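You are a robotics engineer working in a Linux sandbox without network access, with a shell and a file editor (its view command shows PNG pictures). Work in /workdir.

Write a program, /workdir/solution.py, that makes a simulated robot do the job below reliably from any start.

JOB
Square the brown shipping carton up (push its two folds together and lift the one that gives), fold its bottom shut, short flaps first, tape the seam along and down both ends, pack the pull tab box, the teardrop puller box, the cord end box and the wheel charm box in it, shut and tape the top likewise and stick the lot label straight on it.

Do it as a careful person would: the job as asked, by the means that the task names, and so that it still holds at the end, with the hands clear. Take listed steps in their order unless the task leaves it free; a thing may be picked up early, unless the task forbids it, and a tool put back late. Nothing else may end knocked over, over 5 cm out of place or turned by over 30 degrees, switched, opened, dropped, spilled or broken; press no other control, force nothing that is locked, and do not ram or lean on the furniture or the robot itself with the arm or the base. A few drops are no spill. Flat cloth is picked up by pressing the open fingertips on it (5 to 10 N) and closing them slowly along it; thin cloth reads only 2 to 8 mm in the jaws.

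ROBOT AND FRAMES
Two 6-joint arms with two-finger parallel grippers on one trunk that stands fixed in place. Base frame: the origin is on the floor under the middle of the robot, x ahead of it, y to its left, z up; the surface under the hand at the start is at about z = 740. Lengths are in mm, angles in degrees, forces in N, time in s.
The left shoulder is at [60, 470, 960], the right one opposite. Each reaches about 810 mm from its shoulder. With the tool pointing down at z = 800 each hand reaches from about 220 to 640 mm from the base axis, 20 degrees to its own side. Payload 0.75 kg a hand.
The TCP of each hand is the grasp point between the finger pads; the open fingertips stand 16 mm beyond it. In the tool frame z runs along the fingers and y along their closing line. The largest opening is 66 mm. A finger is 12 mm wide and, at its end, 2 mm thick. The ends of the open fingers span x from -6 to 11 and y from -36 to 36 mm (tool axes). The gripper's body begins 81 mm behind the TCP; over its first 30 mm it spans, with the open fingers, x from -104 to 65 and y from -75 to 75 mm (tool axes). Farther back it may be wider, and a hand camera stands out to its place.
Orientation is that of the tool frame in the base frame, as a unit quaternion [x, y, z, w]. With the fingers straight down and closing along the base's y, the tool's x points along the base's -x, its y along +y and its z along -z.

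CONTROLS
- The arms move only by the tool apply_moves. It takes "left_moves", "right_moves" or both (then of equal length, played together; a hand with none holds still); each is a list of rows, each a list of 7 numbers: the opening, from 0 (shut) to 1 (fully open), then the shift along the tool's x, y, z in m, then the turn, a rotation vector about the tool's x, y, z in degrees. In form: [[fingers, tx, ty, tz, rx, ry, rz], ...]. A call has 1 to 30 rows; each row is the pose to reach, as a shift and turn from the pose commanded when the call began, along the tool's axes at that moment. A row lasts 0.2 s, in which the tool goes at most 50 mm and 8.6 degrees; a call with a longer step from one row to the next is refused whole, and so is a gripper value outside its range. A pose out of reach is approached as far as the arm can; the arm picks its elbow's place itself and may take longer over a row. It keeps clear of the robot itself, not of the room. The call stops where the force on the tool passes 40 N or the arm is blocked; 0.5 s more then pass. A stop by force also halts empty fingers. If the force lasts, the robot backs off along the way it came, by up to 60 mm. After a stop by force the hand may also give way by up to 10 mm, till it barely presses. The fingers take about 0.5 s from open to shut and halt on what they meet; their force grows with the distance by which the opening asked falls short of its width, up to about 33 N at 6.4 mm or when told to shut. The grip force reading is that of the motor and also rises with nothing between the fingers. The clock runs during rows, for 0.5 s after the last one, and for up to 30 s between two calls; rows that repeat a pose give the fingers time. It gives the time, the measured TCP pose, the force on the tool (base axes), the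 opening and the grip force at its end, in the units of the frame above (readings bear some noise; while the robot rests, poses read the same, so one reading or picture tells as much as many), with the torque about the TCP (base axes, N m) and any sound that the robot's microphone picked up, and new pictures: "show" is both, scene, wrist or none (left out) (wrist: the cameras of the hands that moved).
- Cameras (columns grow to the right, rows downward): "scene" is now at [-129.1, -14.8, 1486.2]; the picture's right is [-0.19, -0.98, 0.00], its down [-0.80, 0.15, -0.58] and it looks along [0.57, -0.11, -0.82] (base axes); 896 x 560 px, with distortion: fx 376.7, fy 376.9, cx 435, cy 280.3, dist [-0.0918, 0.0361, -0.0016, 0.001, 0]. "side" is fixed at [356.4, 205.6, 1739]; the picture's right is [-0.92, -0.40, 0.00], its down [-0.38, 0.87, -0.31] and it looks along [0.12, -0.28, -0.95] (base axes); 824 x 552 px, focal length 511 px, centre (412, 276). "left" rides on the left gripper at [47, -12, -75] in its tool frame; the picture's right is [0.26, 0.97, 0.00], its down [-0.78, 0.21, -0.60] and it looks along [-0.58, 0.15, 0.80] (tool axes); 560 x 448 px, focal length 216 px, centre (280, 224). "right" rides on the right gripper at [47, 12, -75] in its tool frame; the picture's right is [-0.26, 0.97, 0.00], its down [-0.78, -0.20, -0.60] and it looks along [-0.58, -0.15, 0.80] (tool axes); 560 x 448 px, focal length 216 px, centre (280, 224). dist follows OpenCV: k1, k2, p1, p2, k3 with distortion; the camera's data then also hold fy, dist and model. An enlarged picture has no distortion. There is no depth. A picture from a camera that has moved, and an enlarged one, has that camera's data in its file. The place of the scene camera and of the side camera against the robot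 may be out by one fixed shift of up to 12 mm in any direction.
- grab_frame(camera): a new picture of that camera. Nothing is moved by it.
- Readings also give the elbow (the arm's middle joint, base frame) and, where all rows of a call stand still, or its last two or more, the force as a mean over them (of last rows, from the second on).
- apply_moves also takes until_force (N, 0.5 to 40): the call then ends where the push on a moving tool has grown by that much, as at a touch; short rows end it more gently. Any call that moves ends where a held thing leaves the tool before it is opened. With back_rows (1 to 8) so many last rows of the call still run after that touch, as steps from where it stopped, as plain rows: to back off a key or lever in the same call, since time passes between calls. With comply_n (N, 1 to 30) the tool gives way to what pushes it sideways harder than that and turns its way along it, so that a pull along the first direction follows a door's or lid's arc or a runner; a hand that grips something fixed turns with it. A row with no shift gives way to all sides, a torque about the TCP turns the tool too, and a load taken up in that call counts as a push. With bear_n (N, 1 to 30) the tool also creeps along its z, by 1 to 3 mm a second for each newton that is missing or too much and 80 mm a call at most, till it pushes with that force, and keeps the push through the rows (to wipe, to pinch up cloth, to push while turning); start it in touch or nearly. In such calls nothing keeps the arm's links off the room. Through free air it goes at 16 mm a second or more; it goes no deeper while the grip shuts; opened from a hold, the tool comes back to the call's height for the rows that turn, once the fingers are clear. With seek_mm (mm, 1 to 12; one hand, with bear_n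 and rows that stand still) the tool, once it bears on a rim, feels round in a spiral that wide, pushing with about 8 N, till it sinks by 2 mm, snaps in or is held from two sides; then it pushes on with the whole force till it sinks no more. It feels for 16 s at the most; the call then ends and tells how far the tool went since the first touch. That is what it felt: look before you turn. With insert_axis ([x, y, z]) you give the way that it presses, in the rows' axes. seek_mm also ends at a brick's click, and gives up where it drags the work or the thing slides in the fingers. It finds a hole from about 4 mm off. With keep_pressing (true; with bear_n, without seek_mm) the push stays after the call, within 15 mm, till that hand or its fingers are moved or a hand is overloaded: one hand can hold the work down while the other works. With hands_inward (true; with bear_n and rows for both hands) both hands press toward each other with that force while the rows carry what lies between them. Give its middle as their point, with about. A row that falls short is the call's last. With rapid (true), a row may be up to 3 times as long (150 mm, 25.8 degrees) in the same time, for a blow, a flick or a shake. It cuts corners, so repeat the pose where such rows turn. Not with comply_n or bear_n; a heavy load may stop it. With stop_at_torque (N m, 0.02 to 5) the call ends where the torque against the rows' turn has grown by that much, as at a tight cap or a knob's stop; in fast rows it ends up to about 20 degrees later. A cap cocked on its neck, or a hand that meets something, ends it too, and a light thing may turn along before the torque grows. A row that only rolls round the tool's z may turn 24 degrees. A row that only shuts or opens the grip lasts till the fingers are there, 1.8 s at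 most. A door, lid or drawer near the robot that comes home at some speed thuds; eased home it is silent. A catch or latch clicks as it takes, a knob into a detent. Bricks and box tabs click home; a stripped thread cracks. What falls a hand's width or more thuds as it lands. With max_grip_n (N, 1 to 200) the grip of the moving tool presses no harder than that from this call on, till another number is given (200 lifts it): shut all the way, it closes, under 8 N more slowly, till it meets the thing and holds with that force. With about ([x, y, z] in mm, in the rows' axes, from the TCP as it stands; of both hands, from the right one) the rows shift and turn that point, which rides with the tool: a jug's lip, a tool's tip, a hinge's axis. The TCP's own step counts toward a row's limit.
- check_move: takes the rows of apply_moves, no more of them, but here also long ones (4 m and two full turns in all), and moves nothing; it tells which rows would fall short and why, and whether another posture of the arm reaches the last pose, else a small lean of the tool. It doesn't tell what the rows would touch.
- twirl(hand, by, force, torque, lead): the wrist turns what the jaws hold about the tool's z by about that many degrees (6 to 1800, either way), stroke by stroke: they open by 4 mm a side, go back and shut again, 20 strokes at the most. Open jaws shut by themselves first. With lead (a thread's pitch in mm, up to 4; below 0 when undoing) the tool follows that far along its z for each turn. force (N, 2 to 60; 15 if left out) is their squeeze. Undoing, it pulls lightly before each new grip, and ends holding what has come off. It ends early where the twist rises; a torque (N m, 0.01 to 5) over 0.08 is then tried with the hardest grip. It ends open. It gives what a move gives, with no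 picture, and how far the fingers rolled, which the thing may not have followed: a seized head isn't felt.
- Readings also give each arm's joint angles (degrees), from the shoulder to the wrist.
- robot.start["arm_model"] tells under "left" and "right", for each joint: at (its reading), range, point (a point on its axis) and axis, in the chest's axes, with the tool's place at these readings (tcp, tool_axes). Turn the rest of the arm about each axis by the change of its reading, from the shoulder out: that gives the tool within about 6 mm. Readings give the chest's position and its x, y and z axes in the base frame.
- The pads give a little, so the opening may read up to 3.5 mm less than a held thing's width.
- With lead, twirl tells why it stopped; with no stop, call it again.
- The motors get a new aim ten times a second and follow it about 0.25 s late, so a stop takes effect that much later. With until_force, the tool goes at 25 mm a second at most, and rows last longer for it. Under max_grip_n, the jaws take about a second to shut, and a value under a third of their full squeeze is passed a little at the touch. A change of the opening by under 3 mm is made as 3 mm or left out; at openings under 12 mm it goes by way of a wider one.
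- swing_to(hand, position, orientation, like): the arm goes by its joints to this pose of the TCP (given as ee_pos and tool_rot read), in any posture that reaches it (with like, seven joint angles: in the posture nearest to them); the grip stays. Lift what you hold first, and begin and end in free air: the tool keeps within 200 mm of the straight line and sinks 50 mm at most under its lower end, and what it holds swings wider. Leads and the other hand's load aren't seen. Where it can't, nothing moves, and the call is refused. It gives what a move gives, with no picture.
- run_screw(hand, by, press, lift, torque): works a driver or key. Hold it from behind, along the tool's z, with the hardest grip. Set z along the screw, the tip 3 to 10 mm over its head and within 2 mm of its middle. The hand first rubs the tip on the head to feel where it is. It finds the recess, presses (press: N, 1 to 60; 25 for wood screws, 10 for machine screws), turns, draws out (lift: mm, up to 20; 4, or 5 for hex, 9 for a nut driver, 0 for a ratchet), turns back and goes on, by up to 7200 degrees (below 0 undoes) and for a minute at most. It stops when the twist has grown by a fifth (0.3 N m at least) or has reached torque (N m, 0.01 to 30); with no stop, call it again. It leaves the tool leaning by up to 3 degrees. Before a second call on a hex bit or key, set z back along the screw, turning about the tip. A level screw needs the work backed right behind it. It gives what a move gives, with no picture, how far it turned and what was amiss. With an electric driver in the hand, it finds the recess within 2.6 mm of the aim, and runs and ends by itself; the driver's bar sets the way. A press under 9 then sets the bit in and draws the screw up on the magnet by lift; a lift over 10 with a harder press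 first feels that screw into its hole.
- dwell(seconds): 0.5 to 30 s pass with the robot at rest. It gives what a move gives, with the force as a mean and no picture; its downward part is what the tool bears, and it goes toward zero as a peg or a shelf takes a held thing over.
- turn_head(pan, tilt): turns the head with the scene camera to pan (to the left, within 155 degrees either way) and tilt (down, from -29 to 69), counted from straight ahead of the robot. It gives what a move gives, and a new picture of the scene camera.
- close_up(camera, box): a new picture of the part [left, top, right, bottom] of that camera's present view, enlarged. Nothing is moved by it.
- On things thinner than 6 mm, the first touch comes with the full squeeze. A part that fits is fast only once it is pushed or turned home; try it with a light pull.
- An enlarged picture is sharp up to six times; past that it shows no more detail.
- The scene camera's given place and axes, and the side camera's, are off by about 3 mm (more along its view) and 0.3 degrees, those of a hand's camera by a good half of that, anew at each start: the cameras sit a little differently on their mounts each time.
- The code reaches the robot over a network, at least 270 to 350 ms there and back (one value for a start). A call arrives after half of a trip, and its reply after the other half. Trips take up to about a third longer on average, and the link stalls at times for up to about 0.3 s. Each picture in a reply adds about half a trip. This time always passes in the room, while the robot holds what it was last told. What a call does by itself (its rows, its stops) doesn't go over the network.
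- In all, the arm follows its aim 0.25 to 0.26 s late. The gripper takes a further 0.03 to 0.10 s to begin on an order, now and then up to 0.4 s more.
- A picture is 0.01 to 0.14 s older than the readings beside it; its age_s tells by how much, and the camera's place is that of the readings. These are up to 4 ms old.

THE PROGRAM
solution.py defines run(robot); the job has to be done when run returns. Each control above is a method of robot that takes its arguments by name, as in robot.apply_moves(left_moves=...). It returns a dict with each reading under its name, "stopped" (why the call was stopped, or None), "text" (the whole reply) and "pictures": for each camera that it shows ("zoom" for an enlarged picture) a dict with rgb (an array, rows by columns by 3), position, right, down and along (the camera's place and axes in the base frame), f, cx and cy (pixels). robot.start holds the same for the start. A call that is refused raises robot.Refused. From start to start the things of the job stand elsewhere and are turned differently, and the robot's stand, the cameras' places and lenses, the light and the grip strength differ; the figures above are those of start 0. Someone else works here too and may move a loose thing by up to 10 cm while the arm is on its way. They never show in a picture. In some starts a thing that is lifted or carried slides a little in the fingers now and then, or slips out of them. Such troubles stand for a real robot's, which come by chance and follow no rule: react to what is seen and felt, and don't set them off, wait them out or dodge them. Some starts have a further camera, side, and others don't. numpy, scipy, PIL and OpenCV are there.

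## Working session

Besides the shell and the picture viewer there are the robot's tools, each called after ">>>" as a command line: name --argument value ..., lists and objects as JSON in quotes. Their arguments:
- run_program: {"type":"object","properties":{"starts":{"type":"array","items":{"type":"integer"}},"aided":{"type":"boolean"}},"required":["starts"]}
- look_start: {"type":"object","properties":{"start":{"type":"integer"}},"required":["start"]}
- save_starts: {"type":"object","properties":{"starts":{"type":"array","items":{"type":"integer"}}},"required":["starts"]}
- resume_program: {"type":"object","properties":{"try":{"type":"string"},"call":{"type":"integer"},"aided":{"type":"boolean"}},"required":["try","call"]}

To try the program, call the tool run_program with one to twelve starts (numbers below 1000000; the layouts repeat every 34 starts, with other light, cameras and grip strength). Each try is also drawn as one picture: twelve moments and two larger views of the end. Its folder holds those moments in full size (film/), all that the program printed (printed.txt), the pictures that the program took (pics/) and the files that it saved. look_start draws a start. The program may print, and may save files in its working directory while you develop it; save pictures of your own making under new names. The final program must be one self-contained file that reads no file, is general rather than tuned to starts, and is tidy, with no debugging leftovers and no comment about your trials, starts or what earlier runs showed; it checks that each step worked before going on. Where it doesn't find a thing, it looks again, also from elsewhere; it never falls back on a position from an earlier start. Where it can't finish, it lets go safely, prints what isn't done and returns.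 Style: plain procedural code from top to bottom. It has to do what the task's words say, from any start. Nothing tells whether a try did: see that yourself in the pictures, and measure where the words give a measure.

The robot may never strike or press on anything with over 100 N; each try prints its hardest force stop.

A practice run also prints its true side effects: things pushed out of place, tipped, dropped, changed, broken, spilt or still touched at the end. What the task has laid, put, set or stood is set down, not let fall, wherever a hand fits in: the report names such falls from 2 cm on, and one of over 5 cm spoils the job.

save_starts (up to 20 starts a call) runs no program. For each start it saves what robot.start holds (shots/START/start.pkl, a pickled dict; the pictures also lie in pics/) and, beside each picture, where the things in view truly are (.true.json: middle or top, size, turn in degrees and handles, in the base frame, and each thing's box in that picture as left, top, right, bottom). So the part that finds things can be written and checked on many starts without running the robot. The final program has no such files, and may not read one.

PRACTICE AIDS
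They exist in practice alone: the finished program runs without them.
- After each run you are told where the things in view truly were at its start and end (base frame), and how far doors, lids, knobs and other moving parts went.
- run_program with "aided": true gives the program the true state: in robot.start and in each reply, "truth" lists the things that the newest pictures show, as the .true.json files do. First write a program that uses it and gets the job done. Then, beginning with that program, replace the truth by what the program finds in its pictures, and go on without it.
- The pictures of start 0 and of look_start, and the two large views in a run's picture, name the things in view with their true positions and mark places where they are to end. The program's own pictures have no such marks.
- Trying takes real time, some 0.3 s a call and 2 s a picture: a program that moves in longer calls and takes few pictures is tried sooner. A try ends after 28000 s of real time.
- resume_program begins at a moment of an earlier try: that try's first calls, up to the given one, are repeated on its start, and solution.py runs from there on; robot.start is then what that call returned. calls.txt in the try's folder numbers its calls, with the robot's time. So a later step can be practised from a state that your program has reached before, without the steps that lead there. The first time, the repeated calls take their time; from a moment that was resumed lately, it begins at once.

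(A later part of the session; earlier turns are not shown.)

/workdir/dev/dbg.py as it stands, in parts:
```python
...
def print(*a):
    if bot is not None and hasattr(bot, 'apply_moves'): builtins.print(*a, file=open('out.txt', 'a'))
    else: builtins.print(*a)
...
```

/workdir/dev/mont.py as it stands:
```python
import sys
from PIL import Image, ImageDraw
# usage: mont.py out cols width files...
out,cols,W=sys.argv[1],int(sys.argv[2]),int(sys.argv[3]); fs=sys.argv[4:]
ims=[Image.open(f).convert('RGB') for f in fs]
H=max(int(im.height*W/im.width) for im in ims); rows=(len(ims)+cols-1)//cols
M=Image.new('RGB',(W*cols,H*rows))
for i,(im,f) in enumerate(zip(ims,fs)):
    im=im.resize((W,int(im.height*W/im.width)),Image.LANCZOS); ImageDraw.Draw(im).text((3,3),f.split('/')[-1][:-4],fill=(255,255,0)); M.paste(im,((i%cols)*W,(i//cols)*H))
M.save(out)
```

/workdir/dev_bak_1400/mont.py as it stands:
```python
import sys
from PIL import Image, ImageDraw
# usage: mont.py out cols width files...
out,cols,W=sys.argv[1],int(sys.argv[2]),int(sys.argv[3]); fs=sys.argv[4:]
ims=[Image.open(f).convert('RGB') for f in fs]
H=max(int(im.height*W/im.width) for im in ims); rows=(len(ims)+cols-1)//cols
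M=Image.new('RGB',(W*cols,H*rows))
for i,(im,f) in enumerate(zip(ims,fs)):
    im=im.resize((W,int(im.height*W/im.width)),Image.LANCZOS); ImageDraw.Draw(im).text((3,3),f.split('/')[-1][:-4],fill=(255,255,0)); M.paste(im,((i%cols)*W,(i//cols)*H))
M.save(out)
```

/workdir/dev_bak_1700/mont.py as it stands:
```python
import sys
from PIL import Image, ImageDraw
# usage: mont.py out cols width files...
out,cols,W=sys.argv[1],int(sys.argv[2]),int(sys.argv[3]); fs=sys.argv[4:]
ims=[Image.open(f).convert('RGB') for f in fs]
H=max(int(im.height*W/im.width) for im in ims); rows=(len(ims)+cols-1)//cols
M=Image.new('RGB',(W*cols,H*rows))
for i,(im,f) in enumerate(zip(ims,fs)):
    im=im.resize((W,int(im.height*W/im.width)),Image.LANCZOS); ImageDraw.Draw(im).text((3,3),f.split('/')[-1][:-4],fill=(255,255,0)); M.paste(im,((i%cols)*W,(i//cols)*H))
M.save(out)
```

```bash
cd /workdir; cut -c1-200 runs/092*/out.txt; python3 dev/mont.py v/a.png 3 480 runs/092*/s[0-5].png
```

```text
[393] s0 flap 3.7 [417.0, -94.0, 746.0] C [492.0, -131.0, 742.0] 1 tip [380.8 -82.8 751.6] lag [ 0.6 -1.9  3.7] w 0.0
[396] s1 flap 2.8 [415.0, -94.0, 746.0] C [490.0, -131.0, 743.0] 1 tip [380.7 -83.6 754.8] lag [ 0.6 -1.   0.5] w 6.0
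[400] s2 flap 2.1 [411.0, -93.0, 744.0] C [486.0, -130.0, 742.0] 0 tip [380.9 -83.7 755.9] lag [ 0.5 -0.9 -0.7] w 16.0
[403] s3 flap 2.2 [407.0, -89.0, 748.0] C [482.0, -126.0, 744.0] 2 tip [376.9 -79.4 760.9] lag [-1.5 -0.7  1. ] w 16.0
[406] s4 flap 1.6 [401.0, -87.0, 745.0] C [477.0, -124.0, 743.0] 1 tip [376.7 -78.9 762.9] lag [-1.3 -1.2 -0.9] w 33.2
[410] s5 flap 6.2 [399.0, -85.0, 754.0] C [473.0, -121.0, 745.0] 4 tip [374.8 -76.8 776.1] lag [ 0.6 -3.3  5.9] w 33.2
```

View /workdir/v/a.png

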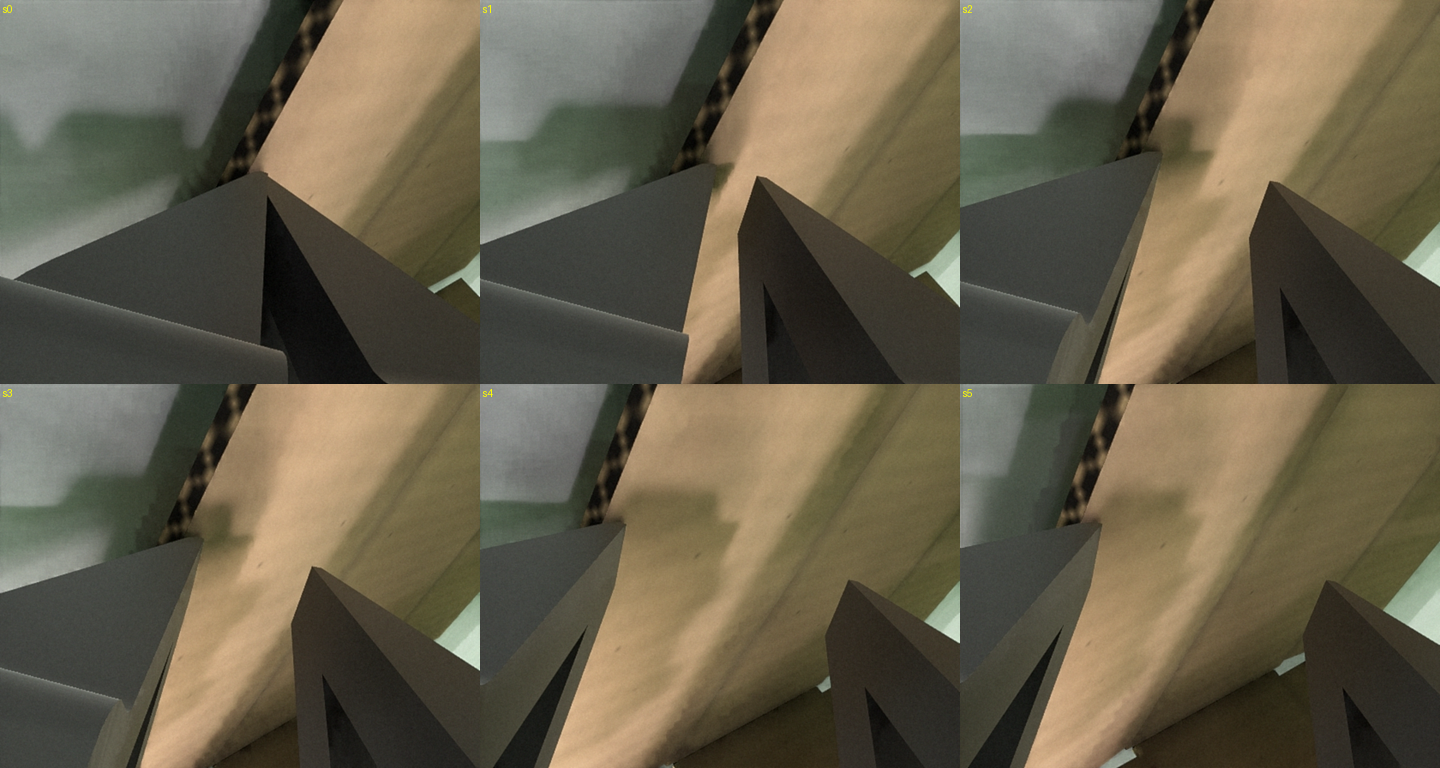

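```bash
cd /workdir; cat > dev/t23.py <<'E'
import re,glob,sys,numpy as np
num=lambda s:[float(x) for x in re.findall(r'-?\d+\.?\d*',s)]
for d in sorted(sum([glob.glob(f'/workdir/runs/{r}_start*') for r in sys.argv[1:]],[])):
    try: o=open(d+'/out.txt').read(); L=open(d+'/log.txt').read().split('\n')
    except: continue
    lip=re.findall(r'\] lip (\d+\.\d) \S+ (\S+)',o); seat=re.findall(r'\] seat (\S+)',o)
    if not lip: continue
    pr=[l for l in L if 'hold_lip' in l and 'leave' not in l][-1]; lv=[l for l in L if 'leave_lip' in l and 'hold_lip' not in l][:2]
    if len(lv)<2: continue
    g=lambda l,k:num(re.search(k+r'\[([^]]*)\]',l).group(1))
    p=np.array(g(pr,' l '))+g(pr,' e'); t=re.findall(r'rest true \(\[(.*?)\], (\S+),',o)
    c=num(t[-1][0]) if t else [0,0]; a=np.radians(float(t[-1][1])) if t else 0; q=np.array(g(lv[0],' l '))-c[:3] if t else p*0
    print(d[-11:],'lip',lip[-1][1],'seat',seat[-1],'ahead %.1f y %.0f'%(q[0]*np.cos(a)+q[1]*np.sin(a),-q[0]*np.sin(a)+q[1]*np.cos(a)),'e',g(pr,' e'),'F',g(pr,' F'),'q',g(pr,' q')[2:],'| up',g(lv[0],' e')[2],'back %.0f'%np.linalg.norm(g(lv[1],' e')))
E
python3 dev/t23.py 088 090 | tr -d ',' | sed 's/\.0\]/]/g; s/\.0 / /g'
```

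```text
088_start34 lip 3.3 seat -0.6 ahead -114 y -3 e [1.3 -2.8 1.3] F [2 -8 8] q [71 -72 21 17] | up -1.4 back 3
088_start35 lip 3.3 seat 0.1 ahead -121.2 y 16 e [0.4 -4.1 0.4] F [2 -6 11] q [83 -84 24 34] | up -0.9 back 2
088_start36 lip 3.2 seat -0.4 ahead -119.2 y 17 e [0.1 -3.9 0.1] F [3 -10 8] q [73 -71 28 24] | up -0.4 back 1
088_start37 lip 2.7 seat 0.4 ahead -119.3 y 18 e [0.8 -0.8 -0.7] F [3 -10 14] q [58 -56 51 27] | up -0.6 back 2
088_start38 lip 3 seat 0.1 ahead -115.6 y -1 e [1.9 -2 1.3] F [4 -13 11] q [59 -59 42 20] | up -0.1 back 2
088_start42 lip 3.5 seat 0 ahead -118.8 y 50 e [2.5 -2.2 0.5] F [1 -6 11] q [57 -57 34 9] | up -1.7 back 4
088_start45 lip 2.7 seat 0.3 ahead -123.2 y 47 e [0.9 -1.6 -0.5] F [3 -8 9] q [70 -69 32 24] | up -1.2 back 2
088_start46 lip 3.3 seat -0.6 ahead -121.1 y -9 e [0.2 -3.1 0.6] F [-0 -1 11] q [77 -79 22 26] | up -0.3 back 1
088_start47 lip 3 seat -0.3 ahead -118.5 y 26 e [-0.7 -0.3 -0.7] F [1 -5 14] q [63 -58 48 28] | up 1.8 back 2
088_start48 lip 3 seat -0.1 ahead -124 y 22 e [0 -2.7 0.2] F [2 -7 12] q [62 -61 37 18] | up -1.7 back 1
088_start49 lip 3 seat -0 ahead -119.7 y 48 e [0.1 -1.4 -0.4] F [0 -3 15] q [62 -59 46 25] | up -1.7 back 2
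090_start34 lip 3.1 seat -0.6 ahead -94 y 0 e [1.6 -3.9 0.4] F [3 -7 7] q [81 -90 17 33] | up -2.8 back 9
090_start35 lip 2.7 seat 0.1 ahead -121.7 y 42 e [1.3 -5.2 0.8] F [1 -2 11] q [87 -93 23 43] | up -4.1 back 3
090_start36 lip 2.9 seat 0 ahead -119.6 y 44 e [2.6 -3 0.8] F [3 -6 9] q [81 -88 18 32] | up -2.2 back 10
090_start39 lip 3 seat 0.3 ahead -122.8 y 49 e [0.5 -2 -0.4] F [3 -11 9] q [71 -67 37 28] | up -2.3 back 16
090_start40 lip 3.2 seat -0.1 ahead -118.7 y 24 e [0.8 -1.3 -0.3] F [3 -13 10] q [51 -52 33 0] | up 1.3 back 1
090_start41 lip 3 seat 0.2 ahead -120.5 y 49 e [0.3 -4 0.2] F [-1 0 15] q [65 -63 36 21] | up -1.6 back 3
090_start42 lip 3.6 seat 0.1 ahead -118.3 y 52 e [2 -2.6 0.6] F [-1 -0 14] q [57 -57 36 11] | up -4.7 back 17
090_start44 lip 3.3 seat 0 ahead -120.8 y 47 e [2.5 -1.1 0.2] F [3 -9 12] q [60 -59 41 20] | up 0.8 back 1
090_start46 lip 3.1 seat 0.2 ahead 22.3 y -81 e [0.8 -3.1 0.7] F [4 -9 6] q [77 -79 22 27] | up -3 back 16
090_start47 lip 3.2 seat -0.1 ahead -119.5 y 28 e [1.4 -0.6 0.3] F [-1 -0 18] q [62 -58 48 27] | up -0.3 back 1
090_start48 lip 2.9 seat -3 ahead -128.7 y 16 e [3.5 -0.1 1.3] F [1 -1 13] q [57 -57 43 19] | up -0 back 1
090_start49 lip 2.6 seat -0.1 ahead -120.6 y 46 e [0.6 -2.3 -0.3] F [1 -6 15] q [61 -59 45 24] | up -1.2 back 1
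```

```bash
cd /workdir; ls; wc -l dev/core.py dev/vision.py dev/find.py dev/prep.py dev/steps.py dev/m2.py; cat b.sh r.sh k.sh
```

```text
__pycache__
b.sh
dev
dev_bak_1400
dev_bak_1700
k.sh
l.sh
o.sh
pics
r.sh
runs
shots
solution.py
start0
v
  367 dev/core.py
  173 dev/vision.py
  271 dev/find.py
  497 dev/prep.py
  638 dev/steps.py
   53 dev/m2.py
 1999 total
#!/bin/bash
# b.sh files... : build solution.py from core + dbg + given dev files
cd /workdir; f=""; for x in "$@"; do f="$f dev/$x.py"; done; cat dev/core.py dev/dbg.py $f > solution.py; python3 -m py_compile solution.py
#!/bin/bash
# r.sh [UNTIL=stage] run:mark ... : build solution.py for resumes at these marks; prints the call numbers
cd /workdir
python3 - "$@" > dev/_state.py <<'P'
import sys,glob,json
S=[]
for a in sys.argv[1:]:
    if '=' in a: print('%s=%r'%tuple(a.split('='))); continue
    run,mk=a.split(':'); d=sorted(glob.glob(f'/workdir/runs/{run}*'),key=len)[0]
    L=[l for l in open(d+'/marks.txt') if l.split()[0]==mk][-1]; st=json.loads(L.split(' ',1)[1]); S.append(st)
    print(d.split('/')[-1],[l.strip() for l in open(d+'/calls.txt') if 'dwell' in l and abs(float(l.split()[1])-st['time'])<.6],file=sys.stderr)
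print('STATES=%r'%S)
P
./b.sh _state vision find steps prep m2
#!/bin/bash
# k.sh run from [to]
./l.sh "$@" | sed -E 's/ (bbf|fbf|lbf|rbf)=90//g; s/ (btf|ftf|ltf|rtf)=90//g; s/ \| L \[[^]]*\]//'
```

```bash
cd /workdir; cat dev/core.py
```

```text
import re
from functools import partial

import numpy as np
import cv2
from scipy.spatial.transform import Rotation

HANDS = ('left', 'right')
JOINTS = [0, 1, 3, 4, 5, 6]
TABLE = 740.0
FULL_STRETCH = 592

# Joint servos: stiffness (N m / rad), droop under the arm's weight (deg / N m), friction band (deg).
STIFFNESS = np.array([65, 265, 230, 10, 37, 10.0])
DROOP = np.array([0, .11, .11, .35, .15, 0])
FRICTION = np.array([.13, .25, .48, .2, .25, .24])
FRICTION_PER_LOAD = np.array([0, .055, 0, .1, .1, 0])

bot = None
arm = {}
latest = {}


class Trouble(Exception):
    """A step did not go as planned."""


# ---------------------------------------------------------------- geometry

def vec(*a):
    return np.array(a if len(a) > 1 else a[0], float)


def unit(v):
    return vec(v) / np.linalg.norm(v)


def rot(v):
    return Rotation.from_rotvec(np.radians(vec(v))).as_matrix()


def rotvec(R):
    return np.degrees(Rotation.from_matrix(R).as_rotvec())


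def rx(a):
    return rot([a, 0, 0])


def ry(a):
    return rot([0, a, 0])


def rz(a):
    return vec([cosd(a), -sind(a), 0], [sind(a), cosd(a), 0], [0, 0, 1])


def axes(z, y):
    """Tool orientation with the fingers along z and the closing line nearest to y."""
    z = unit(z)
    y = unit(vec(y) - z * (vec(y) @ z))
    return np.column_stack([np.cross(y, z), y, z])


def between(start, goal, f):
    return vec(start) + (vec(goal) - start) * f


def sind(a):
    return np.sin(np.radians(a))


def cosd(a):
    return np.cos(np.radians(a))


DOWN = axes([0, 0, -1], [0, 1, 0])
UP = vec(0, 0, 1)


# ---------------------------------------------------------------- arms

def forward(h, q):
    """Tool place, tool axes, and the joints' points and axes at these true joint angles."""
    a = arm[h]
    R, t, points, lines = np.eye(3), a['chest'].copy(), [], []
    for c, u, K, angle in zip(a['points'], a['axes'], a['cross'], np.radians(q - a['zero'])):
        points.append(R @ c + t)
        lines.append(R @ u)
        Q = np.eye(3) + np.sin(angle) * K + (1 - np.cos(angle)) * K @ K
        t = t + R @ (c - Q @ c)
        R = R @ Q
    return R @ a['tcp'] + t, R @ a['tool'], vec(points), vec(lines)


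def joint_step(state, p, R):
    """Joint change (deg) that takes the arm from this state toward a pose, and how far off it is."""
    p0, R0, points, lines = state
    miss = np.r_[p - p0, np.radians(rotvec(R @ R0.T)) * 200]
    J = np.vstack([np.cross(lines, p0 - points).T, lines.T * 200])
    return np.degrees(J.T @ np.linalg.solve(J @ J.T + 30 * np.eye(6), miss)), np.linalg.norm(miss)


def inverse(h, p, R, q):
    for _ in range(25):
        step, miss = joint_step(forward(h, q), p, R)
        if miss < .1:
            break
        q = np.clip(q + step * min(1, 15 / np.abs(step).max()), *arm[h]['range'])
    return q, miss


def posture(h, p, R):
    """Joint angles for a tool pose, with the wrist bent the usual way."""
    wrist = p - 200 * R[:, 2] - arm[h]['shoulder']
    waist = np.degrees(np.arctan2(wrist[1], wrist[0])) * arm[h]['axes'][0][2]
    found = [inverse(h, p, R, vec(waist, 15, 90, forearm, 60, roll)) for forearm in (0, -100, 100) for roll in (0, -120, 120)]
    return min(found, key=lambda f: max(f[1], .5) + 5 * (f[0][4] < 0))[0]


def weight_torque(p, R, points, lines):
    torque = np.cross(lines, p - 120 * R[:, 2] - points)[:, 2] * .012
    torque[:3] += np.cross(lines, (points[2] + points[4]) / 2 - points)[:3, 2] * .01
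    torque[1] += np.cross(lines[1], points[2] - points[1])[2] * .008
    return torque


def command_for(h, p, R, push):
    """The pose to command so that the soft arm gets to (p, R) and pushes there with that force."""
    a = arm[h]
    q, _ = inverse(h, p, R, a['q'])
    a['side'] = np.clip(a['side'] + (q - a['q']) / .08, -1, 1)
    a['trim'] *= np.exp(-np.abs(q - a['q']).max() / 40)
    a['q'] = q
    p0, R0, points, lines = forward(h, q)
    weight = weight_torque(p0, R0, points, lines)
    torque = np.cross(lines, p0 + R0 @ a['contact'] - points) @ push / 1000
    torque += np.cross(lines, p0 + R0 @ a['load_at'] - points)[:, 2] * a['load'] / 1000
    lead = DROOP * weight + a['side'] * (FRICTION + FRICTION_PER_LOAD * np.abs(weight))
    p1, R1, _, _ = forward(h, q - a['offset'] + lead + a['trim'] + np.degrees(torque / STIFFNESS))
    p, R = p + p1 - p0 - a['shift'], R1 @ R0.T @ R
    stretch = p - 200 * R[:, 2] - a['shoulder']
    return p - stretch * max(0, 1 - FULL_STRETCH / np.linalg.norm(stretch)), R


def take_readings(reply):
    """Notes a reply; the hands' poses are corrected by the joints' offsets and the arm's shift."""
    latest.clear()
    latest.update(reply)
    for h in HANDS:
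        a = arm[h]
        a['read'] = vec(reply[h + '_ee_pos']), Rotation.from_quat(reply[h + '_tool_rot']).as_matrix()
        q = vec(reply[h + '_joint angles'])[JOINTS]
        (p0, R0, _, _), (p1, R1, _, _) = forward(h, q), forward(h, q + a['offset'])
        a.update(at=a['read'][0] + p1 - p0 + a['shift'], facing=R1 @ R0.T @ a['read'][1], angles=q + a['offset'],
                 force=vec(reply[h + '_wrist_force']), width=reply[h + '_gripper_width'])
    return reply


def adopt(h):
    """Plan on from where the hand is read to be."""
    a = arm[h]
    a.update(p=a['at'].copy(), R=a['facing'].copy(), q=a['angles'].copy(), push=np.zeros(3),
             side=np.zeros(6), trim=np.zeros(6))


def restart(h):
    """Commands the pose where the hand is, so that the commanded pose is known again."""
    a = arm[h]
    adopt(h)
    p, R = command_for(h, a['p'], a['R'], a['push'])
    try:
        take_readings(bot.swing_to(hand=h, position=p.tolist(), orientation=Rotation.from_matrix(R).as_quat().tolist(),
                                   like=list(map(float, latest[h + '_joint angles']))))
        a['sent'] = a['read'] if latest['stopped'] else (p, R)
    except bot.Refused:
        a['sent'] = a['read']


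def start_arms(robot):
    global bot
    bot = robot
    for h in HANDS:
        m = robot.start['arm_model'][h]
        pick = lambda key: vec([m[key][j] for j in JOINTS])
        lines = vec([unit(u) for u in pick('axis')])
        arm[h] = dict(chest=vec(robot.start['chest position']), points=pick('point'), axes=lines, zero=pick('at'),
                      cross=[np.cross(np.eye(3), u) for u in lines], range=pick('range').T, tcp=vec(m['tcp']),
                      tool=vec(m['tool_axes']).T, contact=vec(2.5, 0, 16), load=0.0, load_at=np.zeros(3),
                      offset=np.zeros(6), shift=np.zeros(3), holds=None, g=min(1.0, robot.start[h + '_gripper_width'] / 66))
        arm[h]['shoulder'] = arm[h]['chest'] + arm[h]['points'][1]
    take_readings(robot.start)


def to(p=None, R=None, g=None, push=None):
    """A way point: place of the hand's contact point, orientation, opening and push. None keeps each as it is."""
    return p, R, g, push


def via(h, p, R, g=None):
    """Way points for a straight line on which the wrist's joints turn evenly."""
    a = arm[h]
    start, turn = aim(h), posture(h, vec(p) - R @ a['contact'], R) - a['q']
    parts, ways = int(max(np.abs(turn).max() / 15, np.linalg.norm(p - start) / 45)) + 1, []
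    for f in np.arange(1, parts) / parts:
        q = a['q'] + turn * f
        for _ in range(5):
            place, facing, points, lines = forward(h, q)
            place = place + facing @ a['contact']
            q[:3] += np.degrees(np.linalg.solve(np.cross(lines[:3], place - points[:3]).T, between(start, p, f) - place)).clip(-15, 15)
            q[2] = max(q[2], 45)
        ways.append(to(place, facing, g))
    return ways + [to(p, R, g)]


def aim(h):
    """Where the hand's contact point is meant to be."""
    return arm[h]['p'] + arm[h]['R'] @ arm[h]['contact']


def point(h):
    """Where the hand's contact point is read to be."""
    return arm[h]['at'] + arm[h]['facing'] @ arm[h]['contact']


def rows_needed(h, start, end):
    """The rows that a step takes. A stretched arm goes slowly, or its joints' friction would read as a collision."""
    was, now = (np.linalg.norm(pose[0] - 200 * pose[1][:, 2] - arm[h]['shoulder']) for pose in (start, end))
    return max(np.linalg.norm(end[0] - start[0]) / 48, np.linalg.norm(rotvec(start[1].T @ end[1])) / 8.4,
               abs(was - now) / np.interp(max(was, now), [490, 525, 550, 563, 580], [50, 20, 7, 3, 2]))


def send(rows, again=3, **options):
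    """Plays rows of commanded poses, {hand: [(p, R, g)]}. It goes on after a stop that only a flap or a stretched arm causes."""
    fine = {h: [] for h in rows}
    before = {h: arm[h]['sent'] for h in rows}
    for i in range(len(next(iter(rows.values())))):
        parts = int(max(rows_needed(h, before[h], rows[h][i]) for h in rows)) + 1
        for h in rows:
            (p0, R0), (p, R, g) = before[h], rows[h][i]
            fine[h] += [(p0 + (p - p0) * k / parts, R0 @ rot(rotvec(R0.T @ R) * k / parts), g) for k in range(1, parts + 1)]
            before[h] = p, R
    count = len(next(iter(fine.values())))
    for i in range(0, count, 30):
        moves = {}
        for h in fine:
            p0, R0 = arm[h]['sent']
            moves[h + '_moves'] = [list(map(float, np.r_[g, R0.T @ (p - p0) / 1000, rotvec(R0.T @ R)]))
                                   for p, R, g in fine[h][i:i + 30]]
            arm[h]['sent'] = fine[h][min(i + 30, count) - 1][:2]
        why = take_readings(bot.apply_moves(**moves, **options))['stopped']
        if not why and 'out of reach' not in latest['text']:
            continue
        plans = {h: dict(arm[h]) for h in HANDS}
        for h in HANDS:
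            restart(h)
        stop = re.search(r'row (\d+) \((\w+) hand', why or '')
        require(stop, why or 'a pose was out of reach')
        a = arm[stop.group(2)]
        if 'left the tool' in why and a['holds']:
            lost = a['holds']
            a.update(holds=None, load=0.0)
            raise Trouble(f'the {lost} slipped out of the hand')
        require(again and ('left the tool' in why or re.search('limit at 4[01] N', why) and a['angles'][2] < 80), why)
        done = i + int(stop.group(1)) - 1
        rest = {h: fine[h][done:] if h in fine else [plans[h]['sent'] + (plans[h]['g'],)] * (count - done) for h in HANDS}
        for h in HANDS:
            arm[h].update({key: plans[h][key] for key in ('p', 'R', 'q', 'push', 'side', 'trim')})
        return send(rest, again - 1, **options)


def move(left=None, right=None, step=35, turn=7, **options):
    """Takes the hands through their way points, leg by leg together; step and turn are per row."""
    ways = {h: w if isinstance(w, list) else [w] for h, w in zip(HANDS, (left, right)) if w is not None}
    rows = {h: [] for h in ways}
    for i in range(max(map(len, ways.values()))):
        legs, count = {}, 1
        for h in ways:
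            a = arm[h]
            p, R, g, push = ways[h][i] if i < len(ways[h]) else to()
            shift = np.zeros(3) if p is None else vec(p) - aim(h)
            spin = np.zeros(3) if R is None else rotvec(a['R'].T @ R)
            more = np.zeros(3) if push is None else vec(push) - a['push']
            a['g'] = a['g'] if g is None else g
            legs[h] = aim(h), shift, a['R'], spin, a['push'], more
            count = max(count, np.linalg.norm(shift) / step, np.linalg.norm(spin) / turn, np.linalg.norm(more) / 4)
        count = int(np.ceil(count - 1e-6))
        for h, (p, shift, R, spin, push, more) in legs.items():
            a = arm[h]
            for f in np.arange(1, count + 1) / count:
                a['R'] = R @ rot(spin * f)
                a['p'] = p + shift * f - a['R'] @ a['contact']
                a['push'] = push + more * f
                rows[h].append(command_for(h, a['p'], a['R'], a['push']) + (a['g'],))
    return send(rows, **options)


def go(h, ways, **options):
    return move(**{h: ways}, **options)


def settle(*hands, within=1.0, tries=3):
    """Trims the commands of free hands until the readings agree with the plan."""
    for _ in range(tries):
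        off = [h for h in hands if np.linalg.norm(point(h) - aim(h)) > within]
        if not off:
            break
        for h in off:
            a = arm[h]
            p, R, points, lines = forward(h, a['angles'])
            miss, _ = joint_step((a['at'], a['facing'], points, lines), a['p'], a['R'])
            way = np.where(np.abs(miss) > .05, np.sign(miss), a['side'])
            a['trim'] += np.clip(miss * np.where(way * a['side'] > .5, 1, .4), -3, 3)
            a['side'] = way
        move(**{h: [to(), to()] for h in off})


def give(h, direction):
    """Millimetres that the hand's contact point yields per newton along a direction."""
    p, R, points, lines = forward(h, arm[h]['q'])
    lever = np.cross(lines, p + R @ arm[h]['contact'] - points) @ direction
    return np.sum(lever ** 2 / STIFFNESS) / 1000


def feel(ways, reach=40, hold=3, firm=4.5):
    """Steps the hands on, {hand: direction}, until each meets something; it then rests there with a light push."""
    todo, gone, free = list(ways), dict.fromkeys(ways, 0), {}
    while todo and min(gone[h] for h in todo) < reach:
        steps = {h: np.clip(6 * give(h, ways[h]), 3, 8) for h in todo}
        move(**{h: to(aim(h) + steps[h] * ways[h]) for h in todo}, step=8)
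        for h in list(todo):
            gone[h] += steps[h]
            force = -arm[h]['force'] @ ways[h]
            free[h] = min(free.get(h, 7), force) if h in free else np.clip(force, 2, 7)
            short = lag(h) @ ways[h]
            if force > max(free[h], 2) + firm and short > 0:
                todo.remove(h)
                arm[h]['p'] = arm[h]['p'] - short * ways[h]
                arm[h]['q'] = inverse(h, arm[h]['p'], arm[h]['R'], arm[h]['q'])[0]
                arm[h]['push'] = hold * ways[h]
    move(**{h: to() for h in ways})
    return not todo


def require(condition, otherwise):
    if not condition:
        raise Trouble(otherwise)


def lag(h):
    """How far the hand's contact point is held back from its aim."""
    return aim(h) - point(h)


def bear(h):
    """Moves a pushing hand's aim to where the surface is felt, so that the whole push arrives. Gives that shift."""
    way, start = unit(arm[h]['push']), aim(h)
    for _ in range(3):
        short = lag(h) @ way
        if abs(short) < 2.5:
            break
        go(h, [to(aim(h) - way * np.clip(short, -12, 12)), to()], step=6)
    return aim(h) - start


def heard(sound):
    return re.search(rf'heard:.*\b{sound}\b', latest['text']) is not None
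```

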